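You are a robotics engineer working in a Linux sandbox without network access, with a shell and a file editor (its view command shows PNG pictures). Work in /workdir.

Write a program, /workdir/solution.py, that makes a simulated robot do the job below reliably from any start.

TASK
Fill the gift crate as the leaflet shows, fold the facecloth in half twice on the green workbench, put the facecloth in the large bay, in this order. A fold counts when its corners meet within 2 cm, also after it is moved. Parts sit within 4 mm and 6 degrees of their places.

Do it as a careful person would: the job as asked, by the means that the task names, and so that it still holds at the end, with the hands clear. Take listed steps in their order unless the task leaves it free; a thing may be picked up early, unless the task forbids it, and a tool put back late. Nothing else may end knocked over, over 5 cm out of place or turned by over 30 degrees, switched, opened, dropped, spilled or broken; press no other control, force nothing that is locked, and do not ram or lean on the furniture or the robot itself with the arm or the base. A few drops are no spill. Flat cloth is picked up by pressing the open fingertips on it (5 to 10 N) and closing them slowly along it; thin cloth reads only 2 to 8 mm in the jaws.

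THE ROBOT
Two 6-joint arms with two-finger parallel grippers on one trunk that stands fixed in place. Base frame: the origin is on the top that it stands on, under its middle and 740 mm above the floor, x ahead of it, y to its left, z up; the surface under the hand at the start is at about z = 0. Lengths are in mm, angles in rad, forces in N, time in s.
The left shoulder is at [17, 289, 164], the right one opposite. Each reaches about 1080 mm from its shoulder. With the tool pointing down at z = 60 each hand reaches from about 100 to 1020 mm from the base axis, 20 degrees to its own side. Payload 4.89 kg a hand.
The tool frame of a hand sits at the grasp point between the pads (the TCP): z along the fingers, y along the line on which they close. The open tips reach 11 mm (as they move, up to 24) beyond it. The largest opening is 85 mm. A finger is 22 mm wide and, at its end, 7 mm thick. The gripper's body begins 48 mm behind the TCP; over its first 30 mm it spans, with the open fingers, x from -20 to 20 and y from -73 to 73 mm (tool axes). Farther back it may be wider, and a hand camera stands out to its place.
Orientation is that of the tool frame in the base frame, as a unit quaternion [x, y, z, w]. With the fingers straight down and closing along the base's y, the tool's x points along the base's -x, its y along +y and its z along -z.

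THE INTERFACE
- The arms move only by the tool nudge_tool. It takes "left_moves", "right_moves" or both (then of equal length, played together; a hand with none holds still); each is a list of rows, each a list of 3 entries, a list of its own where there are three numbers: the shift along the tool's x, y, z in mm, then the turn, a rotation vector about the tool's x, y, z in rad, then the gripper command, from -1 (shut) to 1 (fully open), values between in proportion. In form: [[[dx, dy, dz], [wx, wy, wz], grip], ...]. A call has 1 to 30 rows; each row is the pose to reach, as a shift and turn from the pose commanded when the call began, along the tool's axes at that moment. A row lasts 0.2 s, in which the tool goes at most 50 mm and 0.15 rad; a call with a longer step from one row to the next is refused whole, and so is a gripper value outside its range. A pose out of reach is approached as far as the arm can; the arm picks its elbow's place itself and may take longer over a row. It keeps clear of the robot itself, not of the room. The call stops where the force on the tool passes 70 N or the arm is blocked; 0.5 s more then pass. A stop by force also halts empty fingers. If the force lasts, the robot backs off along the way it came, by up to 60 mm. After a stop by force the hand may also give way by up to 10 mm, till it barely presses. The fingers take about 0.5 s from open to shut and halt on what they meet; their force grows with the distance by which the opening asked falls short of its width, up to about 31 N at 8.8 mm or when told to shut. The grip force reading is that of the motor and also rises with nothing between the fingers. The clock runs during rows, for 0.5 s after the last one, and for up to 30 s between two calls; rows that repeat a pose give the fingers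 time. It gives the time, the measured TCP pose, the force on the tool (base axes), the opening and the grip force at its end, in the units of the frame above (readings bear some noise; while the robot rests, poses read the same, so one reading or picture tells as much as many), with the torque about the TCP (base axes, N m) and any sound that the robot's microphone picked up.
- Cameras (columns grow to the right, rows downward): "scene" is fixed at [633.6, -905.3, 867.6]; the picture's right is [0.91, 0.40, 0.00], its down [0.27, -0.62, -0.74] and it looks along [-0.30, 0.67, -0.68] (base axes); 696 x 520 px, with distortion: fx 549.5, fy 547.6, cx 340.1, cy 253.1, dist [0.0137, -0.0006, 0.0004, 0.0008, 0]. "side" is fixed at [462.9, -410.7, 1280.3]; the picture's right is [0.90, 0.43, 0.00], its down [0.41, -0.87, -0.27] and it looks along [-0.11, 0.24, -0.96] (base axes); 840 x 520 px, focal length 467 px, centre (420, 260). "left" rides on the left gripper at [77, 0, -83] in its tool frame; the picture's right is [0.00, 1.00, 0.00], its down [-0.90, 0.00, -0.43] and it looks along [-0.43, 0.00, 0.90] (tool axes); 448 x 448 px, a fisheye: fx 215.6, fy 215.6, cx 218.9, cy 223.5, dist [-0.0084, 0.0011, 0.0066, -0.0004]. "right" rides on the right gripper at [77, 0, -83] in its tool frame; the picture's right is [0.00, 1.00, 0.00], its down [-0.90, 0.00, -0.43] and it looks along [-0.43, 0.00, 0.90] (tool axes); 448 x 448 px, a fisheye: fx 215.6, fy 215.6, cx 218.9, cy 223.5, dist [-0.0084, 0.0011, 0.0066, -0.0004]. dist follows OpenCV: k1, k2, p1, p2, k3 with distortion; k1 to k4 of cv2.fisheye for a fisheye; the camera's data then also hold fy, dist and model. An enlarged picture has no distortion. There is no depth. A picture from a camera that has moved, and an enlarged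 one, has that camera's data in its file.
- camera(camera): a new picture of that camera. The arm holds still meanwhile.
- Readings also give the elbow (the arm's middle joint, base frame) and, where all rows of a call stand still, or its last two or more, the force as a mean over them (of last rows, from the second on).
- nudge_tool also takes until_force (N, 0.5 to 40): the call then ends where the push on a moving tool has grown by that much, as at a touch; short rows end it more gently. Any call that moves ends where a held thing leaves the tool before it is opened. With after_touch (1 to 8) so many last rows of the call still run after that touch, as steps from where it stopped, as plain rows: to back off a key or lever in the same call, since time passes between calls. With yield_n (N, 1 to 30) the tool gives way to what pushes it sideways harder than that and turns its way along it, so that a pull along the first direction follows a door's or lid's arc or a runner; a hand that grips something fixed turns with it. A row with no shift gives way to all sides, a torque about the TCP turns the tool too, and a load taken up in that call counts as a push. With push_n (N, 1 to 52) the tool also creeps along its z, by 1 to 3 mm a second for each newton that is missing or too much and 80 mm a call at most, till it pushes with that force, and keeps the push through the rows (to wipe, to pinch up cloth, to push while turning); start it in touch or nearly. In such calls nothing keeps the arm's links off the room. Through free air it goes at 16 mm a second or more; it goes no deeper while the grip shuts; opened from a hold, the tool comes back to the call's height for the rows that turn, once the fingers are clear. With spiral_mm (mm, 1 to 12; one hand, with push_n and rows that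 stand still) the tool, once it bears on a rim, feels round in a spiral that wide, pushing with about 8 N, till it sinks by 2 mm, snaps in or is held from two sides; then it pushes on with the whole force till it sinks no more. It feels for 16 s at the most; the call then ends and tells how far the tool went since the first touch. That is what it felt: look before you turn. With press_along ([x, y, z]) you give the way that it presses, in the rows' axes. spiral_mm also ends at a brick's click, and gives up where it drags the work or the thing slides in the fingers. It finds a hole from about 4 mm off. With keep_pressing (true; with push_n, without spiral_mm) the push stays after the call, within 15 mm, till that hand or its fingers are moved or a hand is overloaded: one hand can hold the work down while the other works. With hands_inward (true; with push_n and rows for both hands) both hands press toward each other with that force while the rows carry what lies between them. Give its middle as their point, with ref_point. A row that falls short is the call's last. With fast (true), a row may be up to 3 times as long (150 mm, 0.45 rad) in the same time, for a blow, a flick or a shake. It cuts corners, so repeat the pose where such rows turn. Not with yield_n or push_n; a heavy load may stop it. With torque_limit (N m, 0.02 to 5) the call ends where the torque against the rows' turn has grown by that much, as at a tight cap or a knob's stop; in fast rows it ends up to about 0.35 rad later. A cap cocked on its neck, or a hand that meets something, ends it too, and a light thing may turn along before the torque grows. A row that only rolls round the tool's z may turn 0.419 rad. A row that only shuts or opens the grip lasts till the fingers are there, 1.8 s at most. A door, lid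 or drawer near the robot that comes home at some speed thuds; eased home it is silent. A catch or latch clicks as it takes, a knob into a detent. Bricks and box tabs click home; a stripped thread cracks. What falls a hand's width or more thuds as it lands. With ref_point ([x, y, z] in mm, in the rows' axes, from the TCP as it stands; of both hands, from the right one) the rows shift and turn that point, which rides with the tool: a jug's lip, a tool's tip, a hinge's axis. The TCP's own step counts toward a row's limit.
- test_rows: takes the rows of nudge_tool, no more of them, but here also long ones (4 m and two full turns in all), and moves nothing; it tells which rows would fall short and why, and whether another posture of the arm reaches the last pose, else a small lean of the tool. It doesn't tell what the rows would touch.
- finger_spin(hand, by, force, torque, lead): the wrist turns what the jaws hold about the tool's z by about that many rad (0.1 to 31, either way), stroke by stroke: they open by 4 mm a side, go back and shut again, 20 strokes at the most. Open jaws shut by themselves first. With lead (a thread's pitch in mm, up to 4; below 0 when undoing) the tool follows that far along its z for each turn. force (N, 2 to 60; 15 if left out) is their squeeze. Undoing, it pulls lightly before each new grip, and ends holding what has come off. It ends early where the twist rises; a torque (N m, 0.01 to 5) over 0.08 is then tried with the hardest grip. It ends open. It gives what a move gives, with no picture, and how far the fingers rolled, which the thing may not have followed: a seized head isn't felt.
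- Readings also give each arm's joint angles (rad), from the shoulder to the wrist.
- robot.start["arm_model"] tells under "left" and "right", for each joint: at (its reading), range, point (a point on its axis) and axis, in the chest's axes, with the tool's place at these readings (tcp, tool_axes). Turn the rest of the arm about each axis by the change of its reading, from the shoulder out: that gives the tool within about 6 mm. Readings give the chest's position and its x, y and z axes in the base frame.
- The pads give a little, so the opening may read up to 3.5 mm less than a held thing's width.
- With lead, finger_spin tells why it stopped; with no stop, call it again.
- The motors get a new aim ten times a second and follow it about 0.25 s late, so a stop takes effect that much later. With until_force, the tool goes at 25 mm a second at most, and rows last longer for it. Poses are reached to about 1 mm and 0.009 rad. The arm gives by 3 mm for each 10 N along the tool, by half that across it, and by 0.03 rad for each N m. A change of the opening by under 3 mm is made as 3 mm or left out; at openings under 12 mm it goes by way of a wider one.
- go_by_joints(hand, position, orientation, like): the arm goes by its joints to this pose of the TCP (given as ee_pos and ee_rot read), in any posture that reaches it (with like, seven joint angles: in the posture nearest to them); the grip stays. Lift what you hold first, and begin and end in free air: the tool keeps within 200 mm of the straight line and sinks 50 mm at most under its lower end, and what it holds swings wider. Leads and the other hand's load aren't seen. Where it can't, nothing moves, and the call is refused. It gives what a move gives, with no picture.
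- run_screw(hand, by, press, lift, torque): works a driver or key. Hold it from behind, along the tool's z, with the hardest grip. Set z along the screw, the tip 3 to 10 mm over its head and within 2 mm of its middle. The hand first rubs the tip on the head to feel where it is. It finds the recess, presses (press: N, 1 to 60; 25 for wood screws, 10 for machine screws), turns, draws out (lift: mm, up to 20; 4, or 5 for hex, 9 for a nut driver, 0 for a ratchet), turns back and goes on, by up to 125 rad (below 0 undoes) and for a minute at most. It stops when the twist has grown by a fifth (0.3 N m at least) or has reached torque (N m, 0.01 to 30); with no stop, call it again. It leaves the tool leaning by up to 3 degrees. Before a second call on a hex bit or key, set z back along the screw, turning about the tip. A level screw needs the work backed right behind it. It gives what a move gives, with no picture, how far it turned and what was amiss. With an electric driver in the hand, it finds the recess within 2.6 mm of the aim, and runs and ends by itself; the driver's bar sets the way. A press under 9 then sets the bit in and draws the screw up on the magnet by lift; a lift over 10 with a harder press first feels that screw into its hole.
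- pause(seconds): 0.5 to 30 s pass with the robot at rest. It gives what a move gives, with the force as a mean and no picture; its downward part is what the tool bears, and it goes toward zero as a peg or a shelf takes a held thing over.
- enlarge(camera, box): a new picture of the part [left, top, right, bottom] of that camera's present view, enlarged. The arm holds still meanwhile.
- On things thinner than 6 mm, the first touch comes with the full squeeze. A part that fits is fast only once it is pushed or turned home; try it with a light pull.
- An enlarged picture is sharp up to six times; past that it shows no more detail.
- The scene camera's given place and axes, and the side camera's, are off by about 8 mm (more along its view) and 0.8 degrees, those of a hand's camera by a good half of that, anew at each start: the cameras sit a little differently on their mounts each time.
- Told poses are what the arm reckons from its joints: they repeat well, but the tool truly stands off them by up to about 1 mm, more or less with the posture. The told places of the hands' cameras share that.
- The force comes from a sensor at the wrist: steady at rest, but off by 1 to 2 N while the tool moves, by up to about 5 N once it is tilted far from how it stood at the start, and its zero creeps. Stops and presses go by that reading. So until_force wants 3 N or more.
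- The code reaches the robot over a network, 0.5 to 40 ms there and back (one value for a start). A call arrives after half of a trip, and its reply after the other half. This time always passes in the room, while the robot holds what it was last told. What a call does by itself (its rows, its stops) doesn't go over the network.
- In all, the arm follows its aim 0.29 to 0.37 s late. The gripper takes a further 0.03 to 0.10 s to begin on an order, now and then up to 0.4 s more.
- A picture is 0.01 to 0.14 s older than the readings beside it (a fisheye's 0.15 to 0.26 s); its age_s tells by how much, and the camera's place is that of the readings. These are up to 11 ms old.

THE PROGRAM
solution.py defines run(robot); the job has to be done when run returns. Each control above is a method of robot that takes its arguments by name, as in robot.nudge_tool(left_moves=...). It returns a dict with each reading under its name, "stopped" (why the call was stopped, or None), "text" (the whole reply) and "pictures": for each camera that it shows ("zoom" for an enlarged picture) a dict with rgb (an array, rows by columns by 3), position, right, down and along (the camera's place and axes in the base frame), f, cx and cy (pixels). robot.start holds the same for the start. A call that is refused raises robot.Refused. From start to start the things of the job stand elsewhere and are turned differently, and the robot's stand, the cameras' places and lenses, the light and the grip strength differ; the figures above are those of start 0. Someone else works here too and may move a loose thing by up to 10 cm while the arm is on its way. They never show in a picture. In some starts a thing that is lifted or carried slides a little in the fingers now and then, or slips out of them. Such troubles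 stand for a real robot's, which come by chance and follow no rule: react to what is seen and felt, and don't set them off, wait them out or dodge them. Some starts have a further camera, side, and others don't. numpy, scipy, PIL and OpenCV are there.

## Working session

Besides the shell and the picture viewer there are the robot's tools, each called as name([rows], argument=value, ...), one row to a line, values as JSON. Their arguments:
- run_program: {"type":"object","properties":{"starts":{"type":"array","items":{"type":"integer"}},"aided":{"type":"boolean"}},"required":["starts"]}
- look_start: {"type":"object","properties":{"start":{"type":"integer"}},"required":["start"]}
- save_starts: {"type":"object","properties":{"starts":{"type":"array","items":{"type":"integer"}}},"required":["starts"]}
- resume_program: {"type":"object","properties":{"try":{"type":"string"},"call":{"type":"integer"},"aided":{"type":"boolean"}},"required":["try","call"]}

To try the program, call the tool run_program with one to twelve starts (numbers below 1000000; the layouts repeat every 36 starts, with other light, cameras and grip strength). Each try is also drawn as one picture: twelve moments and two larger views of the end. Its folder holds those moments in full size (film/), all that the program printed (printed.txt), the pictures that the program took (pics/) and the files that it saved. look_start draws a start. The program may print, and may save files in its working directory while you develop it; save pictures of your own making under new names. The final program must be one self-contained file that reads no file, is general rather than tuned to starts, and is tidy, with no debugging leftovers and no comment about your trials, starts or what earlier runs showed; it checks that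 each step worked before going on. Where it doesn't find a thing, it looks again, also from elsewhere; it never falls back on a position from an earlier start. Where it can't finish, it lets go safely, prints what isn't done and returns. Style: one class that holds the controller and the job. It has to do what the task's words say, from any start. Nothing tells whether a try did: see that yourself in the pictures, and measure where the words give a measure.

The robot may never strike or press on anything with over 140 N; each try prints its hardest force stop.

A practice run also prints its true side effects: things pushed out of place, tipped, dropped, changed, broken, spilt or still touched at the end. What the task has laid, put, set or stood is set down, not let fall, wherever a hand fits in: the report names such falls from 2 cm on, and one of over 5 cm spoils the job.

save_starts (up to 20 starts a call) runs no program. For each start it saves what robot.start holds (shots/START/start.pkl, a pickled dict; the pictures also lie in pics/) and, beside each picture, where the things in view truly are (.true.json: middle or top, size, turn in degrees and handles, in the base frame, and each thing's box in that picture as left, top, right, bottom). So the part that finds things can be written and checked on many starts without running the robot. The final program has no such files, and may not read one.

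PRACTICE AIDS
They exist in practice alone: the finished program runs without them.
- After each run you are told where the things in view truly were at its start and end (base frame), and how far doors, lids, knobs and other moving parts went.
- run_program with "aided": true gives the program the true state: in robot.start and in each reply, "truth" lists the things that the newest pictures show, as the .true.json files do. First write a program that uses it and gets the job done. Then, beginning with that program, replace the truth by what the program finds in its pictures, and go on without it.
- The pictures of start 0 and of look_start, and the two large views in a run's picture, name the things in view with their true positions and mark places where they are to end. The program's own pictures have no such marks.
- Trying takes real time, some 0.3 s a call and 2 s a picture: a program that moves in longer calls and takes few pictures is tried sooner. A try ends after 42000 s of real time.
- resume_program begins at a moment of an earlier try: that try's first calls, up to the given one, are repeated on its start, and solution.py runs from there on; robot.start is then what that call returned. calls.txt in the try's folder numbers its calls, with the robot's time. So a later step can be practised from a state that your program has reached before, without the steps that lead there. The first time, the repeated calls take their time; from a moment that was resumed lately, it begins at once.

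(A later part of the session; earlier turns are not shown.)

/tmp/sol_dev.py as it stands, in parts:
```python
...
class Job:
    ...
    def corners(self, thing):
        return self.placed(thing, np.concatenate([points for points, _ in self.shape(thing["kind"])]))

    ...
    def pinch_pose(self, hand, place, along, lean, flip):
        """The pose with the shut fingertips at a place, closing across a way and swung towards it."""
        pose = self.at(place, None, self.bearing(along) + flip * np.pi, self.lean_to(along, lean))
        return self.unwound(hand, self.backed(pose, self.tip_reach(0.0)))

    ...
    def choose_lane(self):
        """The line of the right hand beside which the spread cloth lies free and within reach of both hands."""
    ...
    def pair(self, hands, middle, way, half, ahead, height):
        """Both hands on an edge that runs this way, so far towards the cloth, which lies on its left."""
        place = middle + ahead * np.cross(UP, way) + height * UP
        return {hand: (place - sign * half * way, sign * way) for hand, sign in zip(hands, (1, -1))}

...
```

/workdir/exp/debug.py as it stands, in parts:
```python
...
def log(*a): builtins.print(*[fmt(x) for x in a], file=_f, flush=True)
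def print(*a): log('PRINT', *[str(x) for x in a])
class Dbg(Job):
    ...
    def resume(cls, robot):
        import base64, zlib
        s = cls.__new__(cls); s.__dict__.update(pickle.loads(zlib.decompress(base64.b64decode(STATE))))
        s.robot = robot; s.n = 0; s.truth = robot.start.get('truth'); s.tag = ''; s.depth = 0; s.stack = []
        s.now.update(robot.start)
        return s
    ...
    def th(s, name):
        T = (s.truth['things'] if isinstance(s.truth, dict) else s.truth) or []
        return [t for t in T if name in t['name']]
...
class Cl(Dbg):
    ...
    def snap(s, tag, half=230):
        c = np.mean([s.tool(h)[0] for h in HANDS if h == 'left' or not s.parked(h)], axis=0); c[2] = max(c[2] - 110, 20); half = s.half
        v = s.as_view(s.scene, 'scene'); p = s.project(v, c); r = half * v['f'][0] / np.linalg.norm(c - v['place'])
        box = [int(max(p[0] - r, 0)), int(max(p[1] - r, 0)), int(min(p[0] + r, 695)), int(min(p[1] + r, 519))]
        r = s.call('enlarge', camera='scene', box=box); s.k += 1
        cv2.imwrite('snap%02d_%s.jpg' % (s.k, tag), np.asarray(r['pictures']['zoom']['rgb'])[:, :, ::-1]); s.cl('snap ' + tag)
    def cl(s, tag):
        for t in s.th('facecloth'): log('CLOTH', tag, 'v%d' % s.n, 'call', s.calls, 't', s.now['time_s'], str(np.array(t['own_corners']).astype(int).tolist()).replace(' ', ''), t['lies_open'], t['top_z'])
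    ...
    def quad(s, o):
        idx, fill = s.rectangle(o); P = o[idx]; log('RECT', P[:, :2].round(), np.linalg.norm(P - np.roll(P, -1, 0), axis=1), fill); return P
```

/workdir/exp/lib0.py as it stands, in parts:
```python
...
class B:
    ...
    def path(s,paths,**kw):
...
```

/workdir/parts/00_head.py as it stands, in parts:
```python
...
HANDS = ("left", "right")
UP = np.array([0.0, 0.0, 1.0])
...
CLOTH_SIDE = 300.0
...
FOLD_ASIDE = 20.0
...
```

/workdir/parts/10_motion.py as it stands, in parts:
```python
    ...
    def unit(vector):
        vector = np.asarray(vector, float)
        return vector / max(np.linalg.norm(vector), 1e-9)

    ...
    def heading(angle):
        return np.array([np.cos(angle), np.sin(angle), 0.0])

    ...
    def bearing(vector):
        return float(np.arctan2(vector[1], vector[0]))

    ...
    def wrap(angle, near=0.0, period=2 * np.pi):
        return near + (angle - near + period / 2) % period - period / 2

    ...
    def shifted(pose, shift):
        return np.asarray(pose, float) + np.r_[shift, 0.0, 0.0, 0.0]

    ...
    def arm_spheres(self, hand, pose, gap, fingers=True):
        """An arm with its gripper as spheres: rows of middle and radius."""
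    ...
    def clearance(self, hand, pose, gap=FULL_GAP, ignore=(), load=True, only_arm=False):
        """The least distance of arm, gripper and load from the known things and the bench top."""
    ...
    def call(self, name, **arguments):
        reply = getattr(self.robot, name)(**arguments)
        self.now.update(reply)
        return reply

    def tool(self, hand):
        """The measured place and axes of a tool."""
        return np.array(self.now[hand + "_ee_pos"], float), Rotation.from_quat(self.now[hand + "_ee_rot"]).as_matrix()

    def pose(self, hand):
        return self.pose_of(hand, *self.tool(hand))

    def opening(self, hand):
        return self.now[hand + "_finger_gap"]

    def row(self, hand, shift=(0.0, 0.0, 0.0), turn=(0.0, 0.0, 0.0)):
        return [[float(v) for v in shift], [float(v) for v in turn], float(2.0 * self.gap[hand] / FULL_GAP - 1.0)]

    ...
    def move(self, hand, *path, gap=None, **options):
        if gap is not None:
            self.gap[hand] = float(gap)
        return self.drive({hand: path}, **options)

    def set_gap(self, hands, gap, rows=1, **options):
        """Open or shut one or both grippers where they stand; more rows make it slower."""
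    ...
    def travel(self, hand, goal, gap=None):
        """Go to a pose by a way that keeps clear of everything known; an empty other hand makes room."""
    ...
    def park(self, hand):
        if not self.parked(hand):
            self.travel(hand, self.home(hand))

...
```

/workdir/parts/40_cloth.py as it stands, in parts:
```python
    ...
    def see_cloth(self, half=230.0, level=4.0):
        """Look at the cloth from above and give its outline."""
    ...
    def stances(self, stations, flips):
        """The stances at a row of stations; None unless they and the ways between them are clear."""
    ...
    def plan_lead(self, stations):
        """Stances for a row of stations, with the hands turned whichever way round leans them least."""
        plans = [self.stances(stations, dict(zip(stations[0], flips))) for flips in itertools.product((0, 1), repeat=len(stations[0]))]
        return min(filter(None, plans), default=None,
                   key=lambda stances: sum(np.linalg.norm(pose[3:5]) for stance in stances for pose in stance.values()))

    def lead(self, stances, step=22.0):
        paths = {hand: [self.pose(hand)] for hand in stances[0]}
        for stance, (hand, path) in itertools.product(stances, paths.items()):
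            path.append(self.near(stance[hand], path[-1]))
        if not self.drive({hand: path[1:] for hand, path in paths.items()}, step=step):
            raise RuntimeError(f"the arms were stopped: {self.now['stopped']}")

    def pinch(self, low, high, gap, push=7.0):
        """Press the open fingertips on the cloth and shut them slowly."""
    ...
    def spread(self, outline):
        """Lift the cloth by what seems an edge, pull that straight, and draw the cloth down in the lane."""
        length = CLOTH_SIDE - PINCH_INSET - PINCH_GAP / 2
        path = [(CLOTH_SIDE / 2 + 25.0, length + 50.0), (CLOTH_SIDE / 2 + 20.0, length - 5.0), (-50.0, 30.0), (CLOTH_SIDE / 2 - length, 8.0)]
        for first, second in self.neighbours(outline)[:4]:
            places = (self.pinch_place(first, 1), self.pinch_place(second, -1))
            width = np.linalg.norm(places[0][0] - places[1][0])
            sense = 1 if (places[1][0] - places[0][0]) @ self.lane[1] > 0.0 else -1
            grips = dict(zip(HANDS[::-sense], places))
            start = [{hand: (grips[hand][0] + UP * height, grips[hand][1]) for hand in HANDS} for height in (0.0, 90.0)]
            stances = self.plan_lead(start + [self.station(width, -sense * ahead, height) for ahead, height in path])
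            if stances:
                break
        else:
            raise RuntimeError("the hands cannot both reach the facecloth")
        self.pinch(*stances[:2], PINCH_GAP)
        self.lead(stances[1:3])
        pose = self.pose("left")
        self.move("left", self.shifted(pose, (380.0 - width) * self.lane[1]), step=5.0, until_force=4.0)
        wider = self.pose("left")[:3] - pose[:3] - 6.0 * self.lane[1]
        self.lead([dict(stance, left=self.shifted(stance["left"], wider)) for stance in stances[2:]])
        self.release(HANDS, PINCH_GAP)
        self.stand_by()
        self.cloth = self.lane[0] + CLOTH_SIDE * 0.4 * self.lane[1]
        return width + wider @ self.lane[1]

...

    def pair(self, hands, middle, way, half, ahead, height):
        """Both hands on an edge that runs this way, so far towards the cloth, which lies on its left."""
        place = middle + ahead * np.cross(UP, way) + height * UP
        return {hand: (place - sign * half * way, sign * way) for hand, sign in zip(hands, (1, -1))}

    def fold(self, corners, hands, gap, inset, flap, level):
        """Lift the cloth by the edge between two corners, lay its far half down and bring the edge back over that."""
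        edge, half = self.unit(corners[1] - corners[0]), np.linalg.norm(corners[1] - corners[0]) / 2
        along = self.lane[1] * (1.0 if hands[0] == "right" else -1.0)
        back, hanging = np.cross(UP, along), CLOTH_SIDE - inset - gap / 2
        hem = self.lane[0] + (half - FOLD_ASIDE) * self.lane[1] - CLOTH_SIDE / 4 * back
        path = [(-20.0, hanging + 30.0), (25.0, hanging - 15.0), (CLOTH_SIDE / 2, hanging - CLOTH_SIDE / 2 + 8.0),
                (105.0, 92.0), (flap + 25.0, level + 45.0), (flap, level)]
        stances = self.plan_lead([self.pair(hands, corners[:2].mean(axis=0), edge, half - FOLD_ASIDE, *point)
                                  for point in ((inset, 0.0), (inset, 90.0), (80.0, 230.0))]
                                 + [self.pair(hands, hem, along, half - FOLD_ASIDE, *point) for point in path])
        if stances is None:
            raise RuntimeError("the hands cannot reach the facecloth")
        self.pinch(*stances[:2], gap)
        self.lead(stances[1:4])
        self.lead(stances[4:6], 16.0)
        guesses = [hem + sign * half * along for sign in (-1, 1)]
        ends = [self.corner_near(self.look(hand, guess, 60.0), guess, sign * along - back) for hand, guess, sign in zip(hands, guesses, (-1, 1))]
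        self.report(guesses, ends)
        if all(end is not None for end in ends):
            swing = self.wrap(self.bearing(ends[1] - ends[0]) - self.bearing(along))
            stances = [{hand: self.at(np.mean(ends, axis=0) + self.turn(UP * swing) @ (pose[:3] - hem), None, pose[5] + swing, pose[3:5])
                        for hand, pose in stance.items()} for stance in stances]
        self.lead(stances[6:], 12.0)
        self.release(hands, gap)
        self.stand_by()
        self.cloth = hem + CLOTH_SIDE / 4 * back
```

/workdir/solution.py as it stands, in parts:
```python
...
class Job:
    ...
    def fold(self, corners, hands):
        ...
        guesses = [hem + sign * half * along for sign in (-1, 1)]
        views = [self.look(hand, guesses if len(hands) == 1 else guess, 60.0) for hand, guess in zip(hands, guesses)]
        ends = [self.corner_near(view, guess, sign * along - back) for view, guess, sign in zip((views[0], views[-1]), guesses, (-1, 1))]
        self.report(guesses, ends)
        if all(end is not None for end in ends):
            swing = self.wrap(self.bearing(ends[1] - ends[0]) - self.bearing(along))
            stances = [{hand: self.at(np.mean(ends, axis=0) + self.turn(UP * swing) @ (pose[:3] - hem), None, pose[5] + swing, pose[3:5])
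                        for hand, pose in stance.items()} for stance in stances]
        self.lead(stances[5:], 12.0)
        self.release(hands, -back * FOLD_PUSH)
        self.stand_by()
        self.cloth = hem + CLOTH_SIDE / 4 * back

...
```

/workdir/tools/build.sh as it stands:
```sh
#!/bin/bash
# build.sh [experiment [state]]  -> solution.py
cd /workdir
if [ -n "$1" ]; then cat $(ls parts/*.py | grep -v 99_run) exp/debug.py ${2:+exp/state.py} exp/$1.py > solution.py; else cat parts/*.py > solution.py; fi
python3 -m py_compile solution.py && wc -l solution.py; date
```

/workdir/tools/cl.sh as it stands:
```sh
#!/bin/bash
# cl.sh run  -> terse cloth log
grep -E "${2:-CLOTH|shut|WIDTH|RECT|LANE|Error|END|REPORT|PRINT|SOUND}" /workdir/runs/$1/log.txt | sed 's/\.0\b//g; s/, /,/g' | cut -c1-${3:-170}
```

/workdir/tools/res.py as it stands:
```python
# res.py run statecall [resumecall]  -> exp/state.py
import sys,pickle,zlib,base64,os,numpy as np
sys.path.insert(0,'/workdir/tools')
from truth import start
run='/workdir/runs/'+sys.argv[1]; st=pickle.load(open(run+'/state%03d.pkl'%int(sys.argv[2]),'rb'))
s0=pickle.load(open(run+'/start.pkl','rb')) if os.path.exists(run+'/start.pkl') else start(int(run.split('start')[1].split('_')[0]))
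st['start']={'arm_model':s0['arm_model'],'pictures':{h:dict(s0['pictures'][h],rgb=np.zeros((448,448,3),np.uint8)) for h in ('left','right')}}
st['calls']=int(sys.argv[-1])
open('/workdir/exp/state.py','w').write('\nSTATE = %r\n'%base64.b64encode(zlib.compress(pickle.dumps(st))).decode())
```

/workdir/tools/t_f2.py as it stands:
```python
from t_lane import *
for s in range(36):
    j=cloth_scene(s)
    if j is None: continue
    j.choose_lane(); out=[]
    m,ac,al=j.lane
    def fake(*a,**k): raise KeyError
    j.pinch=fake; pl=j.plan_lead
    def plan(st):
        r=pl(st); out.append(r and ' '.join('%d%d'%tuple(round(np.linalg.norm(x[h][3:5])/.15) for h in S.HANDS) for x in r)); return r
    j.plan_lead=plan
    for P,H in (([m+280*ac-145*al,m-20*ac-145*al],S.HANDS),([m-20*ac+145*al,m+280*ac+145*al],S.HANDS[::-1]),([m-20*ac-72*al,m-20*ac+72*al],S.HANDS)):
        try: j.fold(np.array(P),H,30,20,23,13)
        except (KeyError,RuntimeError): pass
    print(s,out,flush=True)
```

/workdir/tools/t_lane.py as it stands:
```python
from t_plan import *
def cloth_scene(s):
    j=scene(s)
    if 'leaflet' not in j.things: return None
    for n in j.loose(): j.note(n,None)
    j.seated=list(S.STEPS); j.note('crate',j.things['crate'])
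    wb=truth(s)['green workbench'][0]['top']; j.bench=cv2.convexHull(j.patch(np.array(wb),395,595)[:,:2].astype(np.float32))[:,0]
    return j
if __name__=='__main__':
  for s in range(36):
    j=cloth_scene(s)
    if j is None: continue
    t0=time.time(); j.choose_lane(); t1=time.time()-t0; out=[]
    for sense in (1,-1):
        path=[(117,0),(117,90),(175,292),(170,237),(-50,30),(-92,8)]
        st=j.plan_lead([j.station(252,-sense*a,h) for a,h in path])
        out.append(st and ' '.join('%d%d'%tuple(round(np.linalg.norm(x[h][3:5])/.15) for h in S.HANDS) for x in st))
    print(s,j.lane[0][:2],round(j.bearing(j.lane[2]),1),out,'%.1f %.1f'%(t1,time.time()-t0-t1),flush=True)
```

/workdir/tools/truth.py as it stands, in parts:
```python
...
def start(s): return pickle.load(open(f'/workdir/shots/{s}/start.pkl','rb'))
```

```bash
cd /workdir/tools && cat > /tmp/t.py <<'E'
import sys; sys.path.insert(0,'/workdir/tools')
from t_lane import *
from scipy.spatial.distance import cdist
for s in (1,9):
    j=cloth_scene(s); j.choose_lane(); m,ac,al=j.lane
    hem=m+52*ac-75*al
    for name,st in (('pinch',j.pair(S.HANDS,m-20*ac,al,52,25,0)),('mid',j.pair(S.HANDS,m-20*ac,al,52,80,230)),('top',j.pair(S.HANDS,hem,-ac,52,-20,280)),('end',j.pair(S.HANDS,hem,-ac,52,25,20))):
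      for ll,lr in ((0,0),(.15,.15),(.3,.3),(.45,0),(0,.45),(.45,.45)):
        P={k:j.pinch_pose(k,*st[k],l,0) for k,l in zip(S.HANDS,(ll,lr))}
        L,R=(j.arm_spheres(k,P[k],50) for k in S.HANDS); D=cdist(L[:,:3],R[:,:3])-L[:,3:]-R[:,3]; i,k=np.unravel_index(D.argmin(),D.shape)
        print(s,name,ll,lr,round(D.min()),L[i].round(),R[k].round(),[round(j.clearance(h,P[h],50)) for h in P])
E
python3 /tmp/t.py
```

```text
1 pinch 0 0 5 [404. 301. 266.  43.] [476. 245. 266.  43.] [51, 30]
1 pinch 0.15 0.15 62 [375. 309. 137.  42.] [509. 252. 137.  42.] [48, 18]
1 pinch 0.3 0.3 84 [381. 279.  13.  14.] [484. 236.  13.  14.] [-1000, 6]
1 pinch 0.45 0 82 [398. 326.  13.  14.] [500. 283.  14.  14.] [-1000, 30]
1 pinch 0 0.45 81 [394. 301. 139.  42.] [546. 237. 125.  42.] [51, -9]
1 pinch 0.45 0.45 88 [398. 326.  13.  14.] [505. 281.  13.  14.] [-1000, -9]
1 mid 0 0 33 [415. 352. 369.  42.] [503. 293. 344.  34.] [102, -1000]
1 mid 0.15 0.15 69 [396. 360. 367.  42.] [519. 286. 343.  34.] [102, -1000]
1 mid 0.3 0.3 84 [421. 376. 243.  14.] [525. 332. 243.  14.] [102, -1000]
1 mid 0.45 0 82 [420. 377. 243.  14.] [521. 334. 244.  14.] [102, -1000]
1 mid 0 0.45 82 [406. 328. 244.  14.] [507. 286. 243.  14.] [102, -1000]
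1 mid 0.45 0.45 88 [400. 331. 243.  14.] [507. 286. 243.  14.] [102, -1000]
1 top 0 0 -18 [335. 386. 546.  43.] [358. 322. 546.  43.] [102, 37]
1 top 0.15 0.15 28 [322. 396. 554.  43.] [342. 285. 544.  43.] [102, 56]
1 top 0.3 0.3 84 [418. 403. 293.  14.] [374. 299. 293.  14.] [102, 79]
1 top 0.45 0 51 [354. 458. 561.  43.] [358. 322. 546.  43.] [102, 37]
1 top 0 0.45 69 [302. 367. 546.  43.] [312. 214. 524.  43.] [102, 85]
1 top 0.45 0.45 88 [418. 405. 293.  14.] [373. 298. 293.  14.] [102, 85]
1 end 0 0 -11 [387. 377. 286.  43.] [400. 304. 286.  43.] [71, 49]
1 end 0.15 0.15 37 [359. 387. 293.  43.] [384. 267. 284.  43.] [68, 22]
1 end 0.3 0.3 84 [459. 385.  33.  14.] [415. 282.  33.  14.] [63, 4]
1 end 0.45 0 59 [400. 448. 295.  43.] [400. 304. 286.  43.] [58, 49]
1 end 0 0.45 78 [340. 358. 286.  43.] [354. 196. 264.  43.] [71, -14]
1 end 0.45 0.45 88 [460. 387.  33.  14.] [415. 280.  33.  14.] [58, -14]
9 pinch 0 0 -7 [420. 246. 266.  43.] [477. 191. 266.  43.] [51, 32]
9 pinch 0.15 0.15 51 [381. 254. 264.  43.] [475. 155. 272.  43.] [48, 21]
9 pinch 0.3 0.3 84 [411. 273.  13.  14.] [521. 250.  13.  14.] [43, 4]
9 pinch 0.45 0 82 [409. 273.  13.  14.] [517. 251.  14.  14.] [-1000, 32]
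9 pinch 0 0.45 75 [420. 246. 266.  43.] [548. 148. 269.  43.] [51, -15]
9 pinch 0.45 0.45 88 [399. 224.  13.  14.] [513. 201.  13.  14.] [-1000, -15]
9 mid 0 0 33 [421. 301. 369.  42.] [527. 300. 344.  34.] [92, -1000]
9 mid 0.15 0.15 69 [401. 305. 367.  42.] [536. 257. 343.  34.] [89, -1000]
9 mid 0.3 0.3 84 [412. 277. 243.  14.] [522. 255. 243.  14.] [86, -1000]
9 mid 0.45 0 82 [420. 327. 243.  14.] [528. 305. 244.  14.] [82, -1000]
9 mid 0 0.45 82 [426. 326. 244.  14.] [534. 304. 243.  14.] [92, -1000]
9 mid 0.45 0.45 88 [420. 327. 243.  14.] [534. 304. 243.  14.] [82, -1000]
9 top 0 0 4 [368. 349. 546.  43.] [373. 259. 546.  43.] [78, 69]
9 top 0.15 0.15 62 [392. 373. 417.  42.] [363. 231. 417.  42.] [72, 94]
9 top 0.3 0.3 84 [413. 352. 293.  14.] [391. 242. 293.  14.] [70, 102]
9 top 0.45 0 75 [330. 415. 550.  43.] [373. 259. 546.  43.] [71, 69]
9 top 0 0.45 81 [388. 353. 419.  42.] [355. 192. 405.  42.] [78, 102]
9 top 0.45 0.45 88 [413. 354. 293.  14.] [390. 240. 293.  14.] [71, 102]
9 end 0 0 5 [394. 338. 286.  43.] [417. 250. 286.  43.] [71, 54]
9 end 0.15 0.15 62 [436. 364. 157.  42.] [407. 222. 157.  42.] [68, 32]
9 end 0.3 0.3 84 [457. 343.  33.  14.] [435. 233.  33.  14.] [63, 12]
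9 end 0.45 0 81 [444. 403. 145.  42.] [411. 242. 159.  42.] [58, 54]
9 end 0 0.45 81 [432. 344. 159.  42.] [399. 183. 145.  42.] [71, -9]
9 end 0.45 0.45 88 [457. 345.  33.  14.] [434. 231.  33.  14.] [58, -9]
```

```bash
cd /workdir && python3 - <<'E'
p='parts/40_cloth.py'; s=open(p).read()
s=s.replace("""half - FOLD_ASIDE, *point)
                                  for point in ((inset, 0.0), (inset, 90.0), (80.0, 230.0))]""","""half - FOLD_ASIDE, inset, height) for height in (0.0, 90.0)]""")
s=s.replace("""        self.lead(stances[1:4])
        self.lead(stances[4:6], 16.0)""","""        self.lead(stances[1:3])
        self.lead(stances[3:5], 16.0)""").replace("self.lead(stances[6:], 12.0)","self.lead(stances[5:], 12.0)")
open(p,'w').write(s)
E
cd tools; python3 t_f2.py | awk -F"'" '{print $1,$(NF-1), /None/?"NONE":""}' | tr '\n' ';'; cd ..; tools/build.sh c4 state
```

```text
0 [ 00 00 00 00 00 00 00 00 NONE;1 [ 01 00 01 00 00 00 00 00 NONE;2 [ 01 00 00 00 00 00 00 00 NONE;3 [ 00 00 00 00 00 00 00 00 NONE;4 [ 01 01 01 01 00 00 00 00 NONE;8 [ 00 00 00 00 00 00 00 00 NONE;9 [ 01 00 01 00 00 00 00 00 NONE;10 [None, None, None] 10 [None, None, None] NONE;11 [ 00 00 00 00 00 00 00 00 NONE;12 [ 00 00 00 00 00 00 00 00 NONE;14 [ 00 00 00 00 00 00 00 00 NONE;15 [ 00 00 01 00 00 00 00 00 NONE;16 [ 00 00 00 00 00 00 00 00 NONE;17 [ 00 00 00 00 00 00 00 00 NONE;18 [ 00 00 01 00 00 00 00 00 NONE;19 [ 00 00 01 00 00 00 00 00 NONE;22 [ 00 00 00 00 00 00 00 00 NONE;23 [ 00 00 00 00 00 00 00 00 NONE;24 [ 00 00 00 00 00 00 00 00 NONE;25 [ 00 00 00 00 00 00 00 00 NONE;26 [ 00 00 00 00 00 00 00 00 NONE;28 [ 00 00 01 00 00 00 00 00 NONE;29 [ 00 00 00 00 00 00 00 00 NONE;30 [ 00 00 00 00 00 00 00 00 NONE;31 [ 00 00 00 00 00 00 00 00 NONE;33 [ 00 00 00 00 00 00 00 00 NONE;34 [ 00 00 01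 00 00 00 00 00 NONE;35 [ 00 00 00 00 00 00 00 00 NONE;1819 solution.py
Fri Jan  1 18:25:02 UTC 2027
```

```bash
cd /workdir && python3 - <<'E'
p='parts/40_cloth.py'; s=open(p).read()
a=s.index('    def pair('); b=s.index('        guesses = [hem')
new='''    def carry(self, hands, half, start, end, inset, path):
        """Stances that pinch an edge, swing it over to another place and lead it along a path of distances ahead and heights.

        An edge is its middle and its heading; ahead is to its left, where the cloth lies.
        """
        def spot(edge, ahead, height):
            return np.r_[edge[0] + ahead * self.heading(edge[1] + np.pi / 2) + height * UP, self.wrap(edge[1], start[1])]

        spots = [spot(start, inset, 0.0), *np.linspace(spot(start, inset, 90.0), spot(end, *path[0]), 4), *(spot(end, *point) for point in path[1:])]
        return self.plan_lead([{hand: (spot[:3] - sign * half * self.heading(spot[3]), sign * self.heading(spot[3]))
                                for hand, sign in zip(hands, (1, -1))} for spot in spots])

    def fold(self, corners, hands, gap, inset, flap, level):
        """Lift the cloth by the edge between two corners, lay its far half down and bring the edge back over that."""
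        half = np.linalg.norm(corners[1] - corners[0]) / 2
        along = self.lane[1] * (1.0 if hands[0] == "right" else -1.0)
        back, hanging = np.cross(UP, along), CLOTH_SIDE - inset - gap / 2
        hem = self.lane[0] + (half - FOLD_ASIDE) * self.lane[1] - CLOTH_SIDE / 4 * back
        path = [(-20.0, hanging + 30.0), (25.0, hanging - 15.0), (CLOTH_SIDE / 2, hanging - CLOTH_SIDE / 2 + 8.0),
                (105.0, 92.0), (flap + 25.0, level + 45.0), (flap, level)]
        stances = self.carry(hands, half - FOLD_ASIDE, (corners[:2].mean(axis=0), self.bearing(corners[1] - corners[0])),
                             (hem, self.bearing(along)), inset, path)
        if stances is None:
            raise RuntimeError("the hands cannot reach the facecloth")
        self.pinch(*stances[:2], gap)
        self.lead(stances[1:5])
        self.lead(stances[5:7], 16.0)
'''
s=s[:a]+new+s[b:]
s=s.replace("self.lead(stances[5:], 12.0)","self.lead(stances[7:], 12.0)")
open(p,'w').write(s)
E
cd tools; python3 t_f2.py | sed "s/.*', '\(.*\)'\]/\1/; s/ //g" | tr '\n' ';'; cd ..; tools/build.sh c4 state
```

```text
11110101010101010101;01010101021101111111;10010101110101010101;01010101021111111111;10010101120211111102;11110101010101010101;11110101010101010101;10[None,None,'01010101121211112130'];11110101010101010101;20110101010101010101;11110101010101010101;30120101010101010101;01010101111101011111;10100101010101010101;11110101010101010101;11110101010101010101;01010101110101010101;23['00000000000000000000',None,None];24['00000000000000000000','00000000000000000000',None];11110101010101010101;01010101021101111130;01010101111101011111;11110101010101010101;11110101010101010101;01010101021101111111;11110101010101010101;11110101010101010101;11110101010101010101;1826 solution.py
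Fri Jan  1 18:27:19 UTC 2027
```

resume_program(try="017_start1", call=68, aided=true)

```text
start 1: the program ran to its end; ended at 273 s after 43 calls; force stops 0; side effects: none; picture: runs/020_start1/film.png
truly, at the start (base frame, mm): pine gift crate middle [558.0, 6.0, 20.0], turned 95.0 degrees; long divider middle [550.0, -183.0, 26.0], turned 180.0 degrees; short divider middle [649.0, -240.0, 26.0], turned 90.0 degrees; short divider middle [583.0, -240.0, 26.0], turned 90.0 degrees; short divider middle [517.0, -240.0, 26.0], turned 90.0 degrees; short divider middle [451.0, -240.0, 26.0], turned 90.0 degrees; pink serum bottle middle [649.0, -472.0, 42.0], turned 16.0 degrees; teal toner flask middle [743.0, -223.0, 48.0], turned -59.0 degrees; orange sun lotion bottle middle [569.0, -469.0, 20.0], turned 175.0 degrees; purple night cream jar middle [413.0, -454.0, 28.0], turned -86.0 degrees; blue cleanser bottle middle [600.0, -310.0, 47.0], turned -180.0 degrees; facecloth middle [524.0, 361.0, 23.0], its own corners [[501.0, 292.0, 3.0], [581.0, 358.0, 3.0], [535.0, 511.0, 3.0], [458.0, 282.0, 3.0]], 30% lying open; green workbench top [350.0, 80.0, 0.0], turned 90.0 degrees; large bay top [585.0, 8.0, 5.0], turned 95.0 degrees; board of gift parts middle [550.0, -280.0, 8.0], turned 90.0 degrees; gift set leaflet middle [236.0, -42.0, 133.0], turned 76.0 degrees
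truly, at the end (base frame, mm): pine gift crate middle [558.0, 6.0, 20.0], turned 95.0 degrees; long divider middle [550.0, -183.0, 26.0], turned 180.0 degrees; short divider middle [649.0, -240.0, 26.0], turned 90.0 degrees; short divider middle [583.0, -240.0, 26.0], turned 90.0 degrees; short divider middle [517.0, -240.0, 26.0], turned 90.0 degrees; short divider middle [451.0, -240.0, 26.0], turned 90.0 degrees; pink serum bottle middle [649.0, -472.0, 42.0], turned 16.0 degrees; teal toner flask middle [743.0, -223.0, 48.0], turned -59.0 degrees; orange sun lotion bottle middle [569.0, -469.0, 20.0], turned 175.0 degrees; purple night cream jar middle [413.0, -454.0, 28.0], turned -86.0 degrees; blue cleanser bottle middle [600.0, -310.0, 47.0], turned -180.0 degrees; facecloth middle [459.0, 337.0, 15.0], its own corners [[411.0, 408.0, 3.0], [385.0, 396.0, 3.0], [424.0, 413.0, 3.0], [404.0, 428.0, 18.0]], 26% lying open; green workbench top [350.0, 80.0, 0.0], turned 90.0 degrees; large bay top [585.0, 8.0, 5.0], turned 95.0 degrees; board of gift parts middle [550.0, -280.0, 8.0], turned 90.0 degrees
```

```bash
cd /workdir && R=$(ls runs | tail -1); echo $R; tools/cl.sh $R; cd tools && rm -f ../view/a.png && python3 sn.py 5 320 $R:1:11 && ls -la ../view/a.png
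```

```text
020_start1
CLOTH see v1 call 70 t 173.5 [[558,202,6],[673,466,4],[413,586,3],[296,313,3]] 0.98 14
RECT [[414,590],[297,318],[558,206],[673,469]] [296.64,283.7,286.44,285.97] 0.97
 shut [424.4,564.7,27.7,0,-0,-1.97] 8.4 [-2.1,-1.2,7.6] [322.5,329.2,28,0,0,1.17] 5.5 [0.7,1.4,7]
CLOTH snap lead v1 call 78 t 199.2 [[349,282,24],[482,546,24],[457,562,290],[338,295,285]] 0.11 303
CLOTH snap lead v1 call 80 t 203.2 [[357,282,5],[480,551,3],[613,497,120],[495,229,115]] 0.58 134
REPORT [[478.65,559.08,0],[363.13,285.86,0]] [[482.15,550.33,0],[358.76,282.48,0]]
CLOTH report v3 call 82 t 203.2 [[357,282,5],[480,551,3],[613,497,120],[495,229,115]] 0.58 134
CLOTH snap lead v3 call 84 t 207.3 [[356,283,6],[477,552,3],[500,536,10],[373,271,5]] 0.53 23
CLOTH snap open v3 call 86 t 209.1 [[355,284,5],[478,552,3],[482,542,9],[360,277,8]] 0.53 16
CLOTH see v4 call 90 t 218.9 [[355,284,5],[478,552,3],[482,542,9],[360,277,8]] 0.53 16
RECT [[357,282],[485,219],[615,490],[481,550]] [142.58,300.45,147.07,295.79] 0.97
 shut [387,295.5,30.3,0,-0,-0.45] 7.7 [-0.5,-0.1,6.5] [481.5,249.6,31.2,0.07,0.13,2.69] 7.7 [0.3,0.8,6.4]
CLOTH snap lead v4 call 99 t 248.3 [[366,422,256],[406,419,13],[416,418,32],[386,428,273]] 0.08 299
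CLOTH snap lead v4 call 101 t 252.2 [[521,357,92],[394,410,4],[452,401,3],[542,361,105]] 0.29 127
REPORT [[418.66,417.18,0],[363.13,285.86,0]] [[394.28,408.81,0],[368.13,327.73,0]]
CLOTH report v6 call 103 t 252.2 [[521,357,91],[394,410,4],[452,401,3],[542,361,105]] 0.29 127
CLOTH snap lead v6 call 105 t 256.5 [[408,410,3],[383,406,3],[422,418,3],[414,429,13]] 0.25 43
CLOTH snap open v6 call 107 t 263.5 [[411,408,3],[385,395,3],[424,413,3],[403,427,18]] 0.25 38
CLOTH see v7 call 111 t 273.3 [[411,408,3],[385,396,3],[424,413,3],[404,428,18]] 0.26 42
RECT [[406,431],[390,296],[507,245],[550,387]] [135.91,127.2,147.57,150.61] 0.87
END 111 273.3
-rw-r--r-- 1 agent agent 1534161 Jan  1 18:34 ../view/a.png
```

View /workdir/view/a.png

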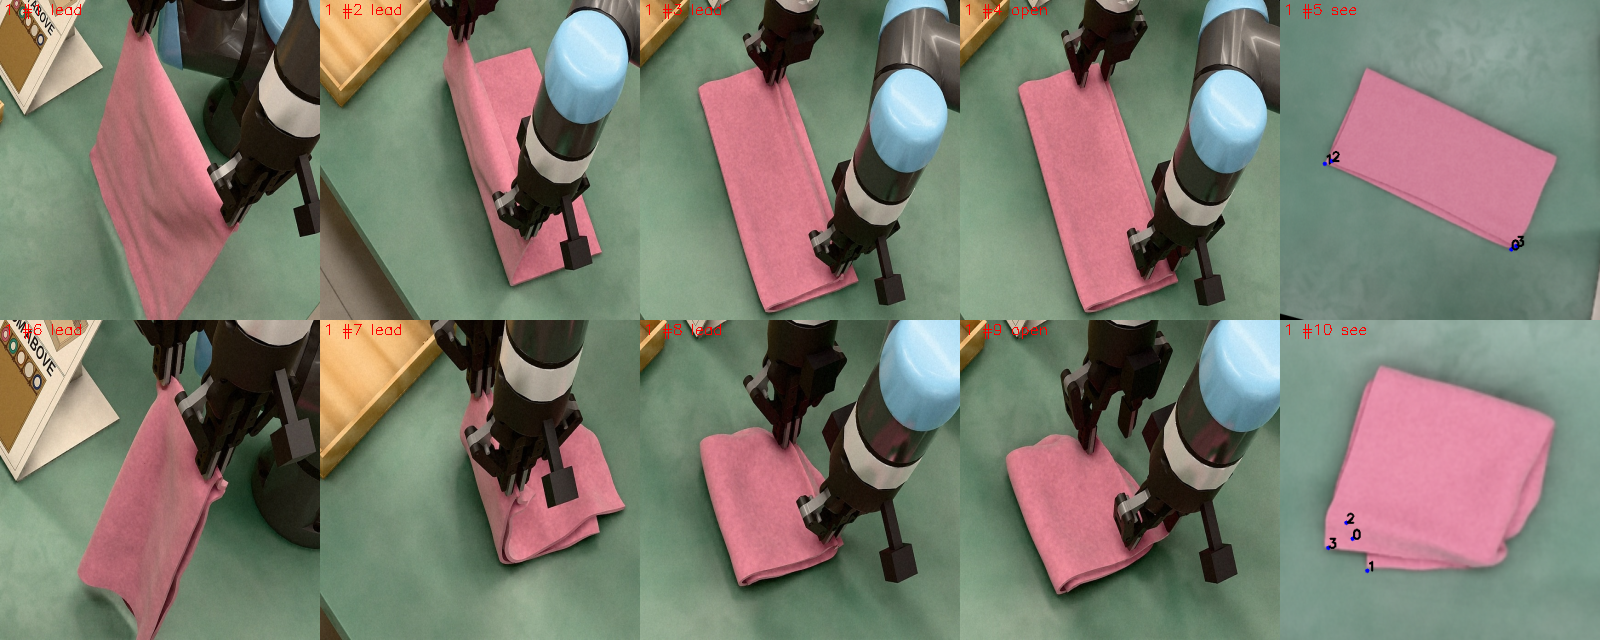

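```bash
cd /workdir && python3 - <<'E'
p='parts/40_cloth.py'; s=open(p).read()
s=s.replace("np.cross(UP, along), CLOTH_SIDE - inset - gap / 2","np.cross(UP, along), CLOTH_SIDE - 27.0").replace("self.lane[1] - CLOTH_SIDE / 4 * back","self.lane[1] - 50.0 * back")
s=s.replace("""[(-20.0, hanging + 30.0), (25.0, hanging - 15.0), (CLOTH_SIDE / 2, hanging - CLOTH_SIDE / 2 + 8.0),
""","""[(-105.0, hanging + 12.0), (15.0, hanging - 28.0), (CLOTH_SIDE / 2, hanging - CLOTH_SIDE / 2 + 5.0),
""")
s=s.replace("self.lead(stances[5:7], 16.0)","self.lead(stances[5:6], 16.0)\n        self.lead(stances[6:7], 16.0)")
open(p,'w').write(s)
E
cat > exp/c4.py <<'E'

def run(robot):
    s = Cl.resume(robot); s.snaps = True
    try:
        P = s.quad(s.see_cloth()); s.half = 170
        k = np.argmin([(P[i] + P[(i + 1) % 4]) @ s.lane[1] for i in range(4)]); P = np.roll(P, -k, 0)
        s.fold(P, HANDS, 38.0, 25.0, 24.0, 22.0)
        s.quad(s.see_cloth())
    except Exception: log(traceback.format_exc())
    log('END', s.calls, s.now['time_s'])
E
python3 tools/res.py 020_start1 90; tools/build.sh c4 state
cat > tools/last.sh <<'E'
#!/bin/bash
# last.sh range cols size [pattern]
cd /workdir; R=$(ls runs | tail -1); echo $R; tools/cl.sh $R "$4"; cd tools; rm -f ../view/a.png; python3 sn.py ${2:-5} ${3:-300} $R$1
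E
chmod +x tools/last.sh
```

```text
1824 solution.py
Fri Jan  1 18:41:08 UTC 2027
```

resume_program(try="020_start1", call=90, aided=true)

```text
start 1: the program ran to its end; ended at 276 s after 25 calls; force stops 0; side effects: none; picture: runs/021_start1/film.png
truly, at the start (base frame, mm): pine gift crate middle [558.0, 6.0, 20.0], turned 95.0 degrees; long divider middle [550.0, -183.0, 26.0], turned 180.0 degrees; short divider middle [649.0, -240.0, 26.0], turned 90.0 degrees; short divider middle [583.0, -240.0, 26.0], turned 90.0 degrees; short divider middle [517.0, -240.0, 26.0], turned 90.0 degrees; short divider middle [451.0, -240.0, 26.0], turned 90.0 degrees; pink serum bottle middle [649.0, -472.0, 42.0], turned 16.0 degrees; teal toner flask middle [743.0, -223.0, 48.0], turned -59.0 degrees; orange sun lotion bottle middle [569.0, -469.0, 20.0], turned 175.0 degrees; purple night cream jar middle [413.0, -454.0, 28.0], turned -86.0 degrees; blue cleanser bottle middle [600.0, -310.0, 47.0], turned -180.0 degrees; facecloth middle [524.0, 361.0, 23.0], its own corners [[501.0, 292.0, 3.0], [581.0, 358.0, 3.0], [535.0, 511.0, 3.0], [458.0, 282.0, 3.0]], 30% lying open; green workbench top [350.0, 80.0, 0.0], turned 90.0 degrees; large bay top [585.0, 8.0, 5.0], turned 95.0 degrees; board of gift parts middle [550.0, -280.0, 8.0], turned 90.0 degrees; gift set leaflet middle [236.0, -42.0, 133.0], turned 76.0 degrees
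truly, at the end (base frame, mm): pine gift crate middle [558.0, 6.0, 20.0], turned 95.0 degrees; long divider middle [550.0, -183.0, 26.0], turned 180.0 degrees; short divider middle [649.0, -240.0, 26.0], turned 90.0 degrees; short divider middle [583.0, -240.0, 26.0], turned 90.0 degrees; short divider middle [517.0, -240.0, 26.0], turned 90.0 degrees; short divider middle [451.0, -240.0, 26.0], turned 90.0 degrees; pink serum bottle middle [649.0, -472.0, 42.0], turned 16.0 degrees; teal toner flask middle [743.0, -223.0, 48.0], turned -59.0 degrees; orange sun lotion bottle middle [569.0, -469.0, 20.0], turned 175.0 degrees; purple night cream jar middle [413.0, -454.0, 28.0], turned -86.0 degrees; blue cleanser bottle middle [600.0, -310.0, 47.0], turned -180.0 degrees; facecloth middle [454.0, 288.0, 15.0], its own corners [[451.0, 241.0, 17.0], [318.0, 261.0, 12.0], [424.0, 414.0, 7.0], [457.0, 395.0, 8.0]], 33% lying open; green workbench top [350.0, 80.0, 0.0], turned 90.0 degrees; large bay top [585.0, 8.0, 5.0], turned 95.0 degrees; board of gift parts middle [550.0, -280.0, 8.0], turned 90.0 degrees
```

```bash
/workdir/tools/last.sh :1:7 6 266
```

```text
021_start1
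CLOTH see v1 call 92 t 219.9 [[355,284,5],[478,552,3],[482,542,9],[360,277,8]] 0.53 16
RECT [[357,285],[485,221],[617,494],[482,554]] [143,302.63,147.33,296.23] 0.97
 shut [386.8,298.4,30.1,0,-0.01,-0.46] 7.7 [0.8,0.3,7.7] [481.9,252,31.2,0.07,0.13,2.69] 7.9 [0.2,1,7.8]
CLOTH snap lead v1 call 101 t 249 [[248,338,149],[320,342,3],[348,435,30],[336,447,266]] 0.13 297
CLOTH snap lead v1 call 103 t 251.4 [[358,288,111],[319,334,3],[421,417,7],[446,399,228]] 0.15 258
CLOTH snap lead v1 call 105 t 254.6 [[443,244,20],[320,274,7],[424,414,6],[572,350,115]] 0.38 143
REPORT [[441.85,407.83,0],[386.16,276.12,0]] [[422.85,413.96,0],None]
CLOTH report v3 call 107 t 254.6 [[443,244,20],[320,274,7],[424,414,6],[572,350,115]] 0.38 143
CLOTH snap lead v3 call 109 t 258.7 [[442,245,14],[317,266,7],[426,416,7],[457,396,7]] 0.32 43
CLOTH snap open v3 call 111 t 265.6 [[451,241,14],[318,261,12],[424,414,7],[457,395,8]] 0.33 42
CLOTH see v4 call 115 t 275.5 [[451,241,17],[318,261,12],[424,414,7],[457,395,8]] 0.33 46
RECT [[425,414],[319,252],[473,200],[563,360]] [193.07,161.84,184.01,148.04] 0.73
END 115 275.5
```

View /workdir/view/a.png

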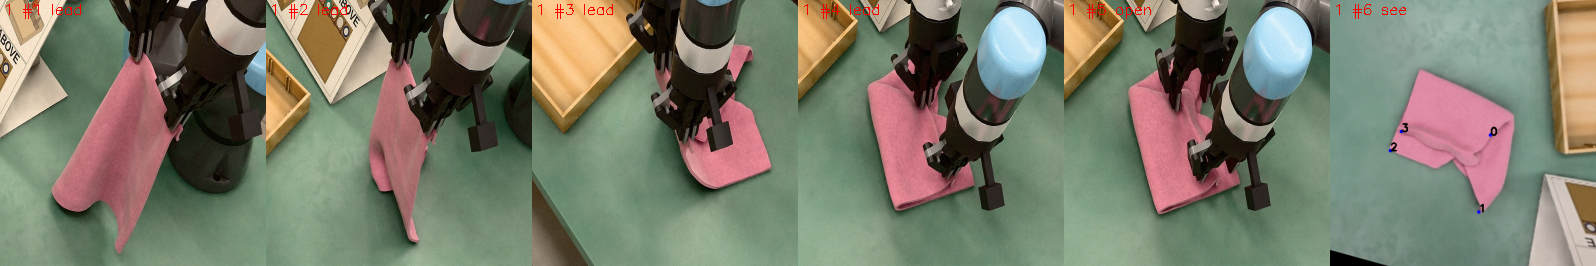

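```bash
cd /workdir && cat > exp/c5.py <<'E'

def run(robot):
    s = Cl.resume(robot); s.snaps = False; s.half = 80
    try:
        s.park('right')
        def K(): return np.array(s.th('facecloth')[0]['own_corners'], float)
        s.snap('0')
        for n, (g, i, push, aside) in enumerate(((50, 33, 7, 22), (44, 8, 7, 22), (46, 30, 12, 22), (50, 15, 7, 22), (60, 38, 7, 22), (40, 2, 7, 22), (44, 29, 4, 22))):
            k = K() * [1, 1, 0]; inward = s.unit(k[0] - k[1]); along = np.cross(UP, inward); along *= np.sign(along @ s.lane[2])
            place = (k[1] + k[2]) / 2 + aside * along + i * inward
            low = s.pinch_pose('left', place, along, 0, 0 if n else 0)
            s.travel('left', s.shifted(low, UP * 80), gap=g); s.lead([{'left': s.shifted(low, UP * 22)}])
            s.move('left', s.shifted(s.pose('left'), -UP * 34), step=4.0, until_force=4.0)
            p = s.pose('left'); d = s.tool('left')[1].T @ inward * g / 2
            rows = []
            for t in (.2, .4, .6, .8, 1, 1, 1, 1):
                s.gap['left'] = g * (1 - t); rows.append(s.row('left', d * t))
            s.call('nudge_tool', left_moves=rows, push_n=push); g0 = s.opening('left')
            p = s.pose('left'); s.lead([{'left': s.shifted(p, UP * 80 + inward * 20)}], 16); s.snap('up')
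            rel = lambda: str(((K()[1:3] - s.pose('left')[:3] + UP * 24) @ np.c_[along, inward, UP]).round().astype(int).tolist())
            log('VAR', g, i, push, 'z', p[2], 'gap', g0, s.opening('left'), 'corner', rel())
            s.lead([{'left': s.shifted(p, UP * 4)}], 12); s.set_gap('left', g + 8, rows=4); s.snap('open'); log('VAR   open', rel(), s.th('facecloth')[0]['top_z'])
            s.lead([{'left': s.shifted(p, UP * 80)}])
    except Exception: log(traceback.format_exc())
    log('END', s.calls, s.now['time_s'])
E
tools/build.sh c5 state
```

```text
1839 solution.py
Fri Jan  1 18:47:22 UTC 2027
```

resume_program(try="020_start1", call=90, aided=true)

```text
start 1: the program ran to its end; ended at 332 s after 71 calls; force stops 0; side effects: none; picture: runs/022_start1/film.png
truly, at the start (base frame, mm): pine gift crate middle [558.0, 6.0, 20.0], turned 95.0 degrees; long divider middle [550.0, -183.0, 26.0], turned 180.0 degrees; short divider middle [649.0, -240.0, 26.0], turned 90.0 degrees; short divider middle [583.0, -240.0, 26.0], turned 90.0 degrees; short divider middle [517.0, -240.0, 26.0], turned 90.0 degrees; short divider middle [451.0, -240.0, 26.0], turned 90.0 degrees; pink serum bottle middle [649.0, -472.0, 42.0], turned 16.0 degrees; teal toner flask middle [743.0, -223.0, 48.0], turned -59.0 degrees; orange sun lotion bottle middle [569.0, -469.0, 20.0], turned 175.0 degrees; purple night cream jar middle [413.0, -454.0, 28.0], turned -86.0 degrees; blue cleanser bottle middle [600.0, -310.0, 47.0], turned -180.0 degrees; facecloth middle [524.0, 361.0, 23.0], its own corners [[501.0, 292.0, 3.0], [581.0, 358.0, 3.0], [535.0, 511.0, 3.0], [458.0, 282.0, 3.0]], 30% lying open; green workbench top [350.0, 80.0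, 0.0], turned 90.0 degrees; large bay top [585.0, 8.0, 5.0], turned 95.0 degrees; board of gift parts middle [550.0, -280.0, 8.0], turned 90.0 degrees; gift set leaflet middle [236.0, -42.0, 133.0], turned 76.0 degrees
truly, at the end (base frame, mm): pine gift crate middle [558.0, 6.0, 20.0], turned 95.0 degrees; long divider middle [550.0, -183.0, 26.0], turned 180.0 degrees; short divider middle [649.0, -240.0, 26.0], turned 90.0 degrees; short divider middle [583.0, -240.0, 26.0], turned 90.0 degrees; short divider middle [517.0, -240.0, 26.0], turned 90.0 degrees; short divider middle [451.0, -240.0, 26.0], turned 90.0 degrees; pink serum bottle middle [649.0, -472.0, 42.0], turned 16.0 degrees; teal toner flask middle [743.0, -223.0, 48.0], turned -59.0 degrees; orange sun lotion bottle middle [569.0, -469.0, 20.0], turned 175.0 degrees; purple night cream jar middle [413.0, -454.0, 28.0], turned -86.0 degrees; blue cleanser bottle middle [600.0, -310.0, 47.0], turned -180.0 degrees; facecloth middle [457.0, 384.0, 12.0], its own corners [[356.0, 286.0, 5.0], [427.0, 464.0, 3.0], [403.0, 486.0, 11.0], [360.0, 279.0, 8.0]], 41% lying open; green workbench top [350.0, 80.0, 0.0], turned 90.0 degrees; large bay top [585.0, 8.0, 5.0], turned 95.0 degrees; board of gift parts middle [550.0, -280.0, 8.0], turned 90.0 degrees
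```

```bash
/workdir/tools/last.sh :1:15 7 228 "VAR|Error|END"
```

```text
022_start1
VAR 50 33 7 z 31.5 gap 7.9 7.7 corner [[-24,-13,-26],[-23,-3,-3]]
VAR   open [[-32,-53,-6],[-28,-39,-2]] 26
VAR 44 8 7 z 30 gap 4.8 4.8 corner [[-20,-2,7],[-10,-2,21]]
VAR   open [[-28,-27,12],[-16,-17,22]] 32
VAR 46 30 12 z 31.2 gap 7.9 7.7 corner [[-33,-11,-19],[-15,-5,-4]]
VAR   open [[-26,-46,-8],[-15,-32,-3]] 36
VAR 50 15 7 z 31.2 gap 10.3 10.1 corner [[-30,-15,-16],[-22,-5,3]]
VAR   open [[-29,-38,-8],[-28,-26,6]] 38
VAR 60 38 7 z 29.9 gap 10.8 10.3 corner [[-21,-11,-14],[-22,-6,0]]
VAR   open [[-15,-17,-7],[-27,-13,-3]] 42
VAR 40 2 7 z 34.3 gap 6 6 corner [[-15,-21,-26],[-32,-12,1]]
VAR   open [[-16,-16,-12],[-35,-9,-9]] 38
VAR 44 29 4 z 35.1 gap 10.3 9.1 corner [[-23,-13,-23],[-35,-17,-5]]
VAR   open [[-10,-9,-14],[-39,-21,-5]] 41
END 161 332.4
```

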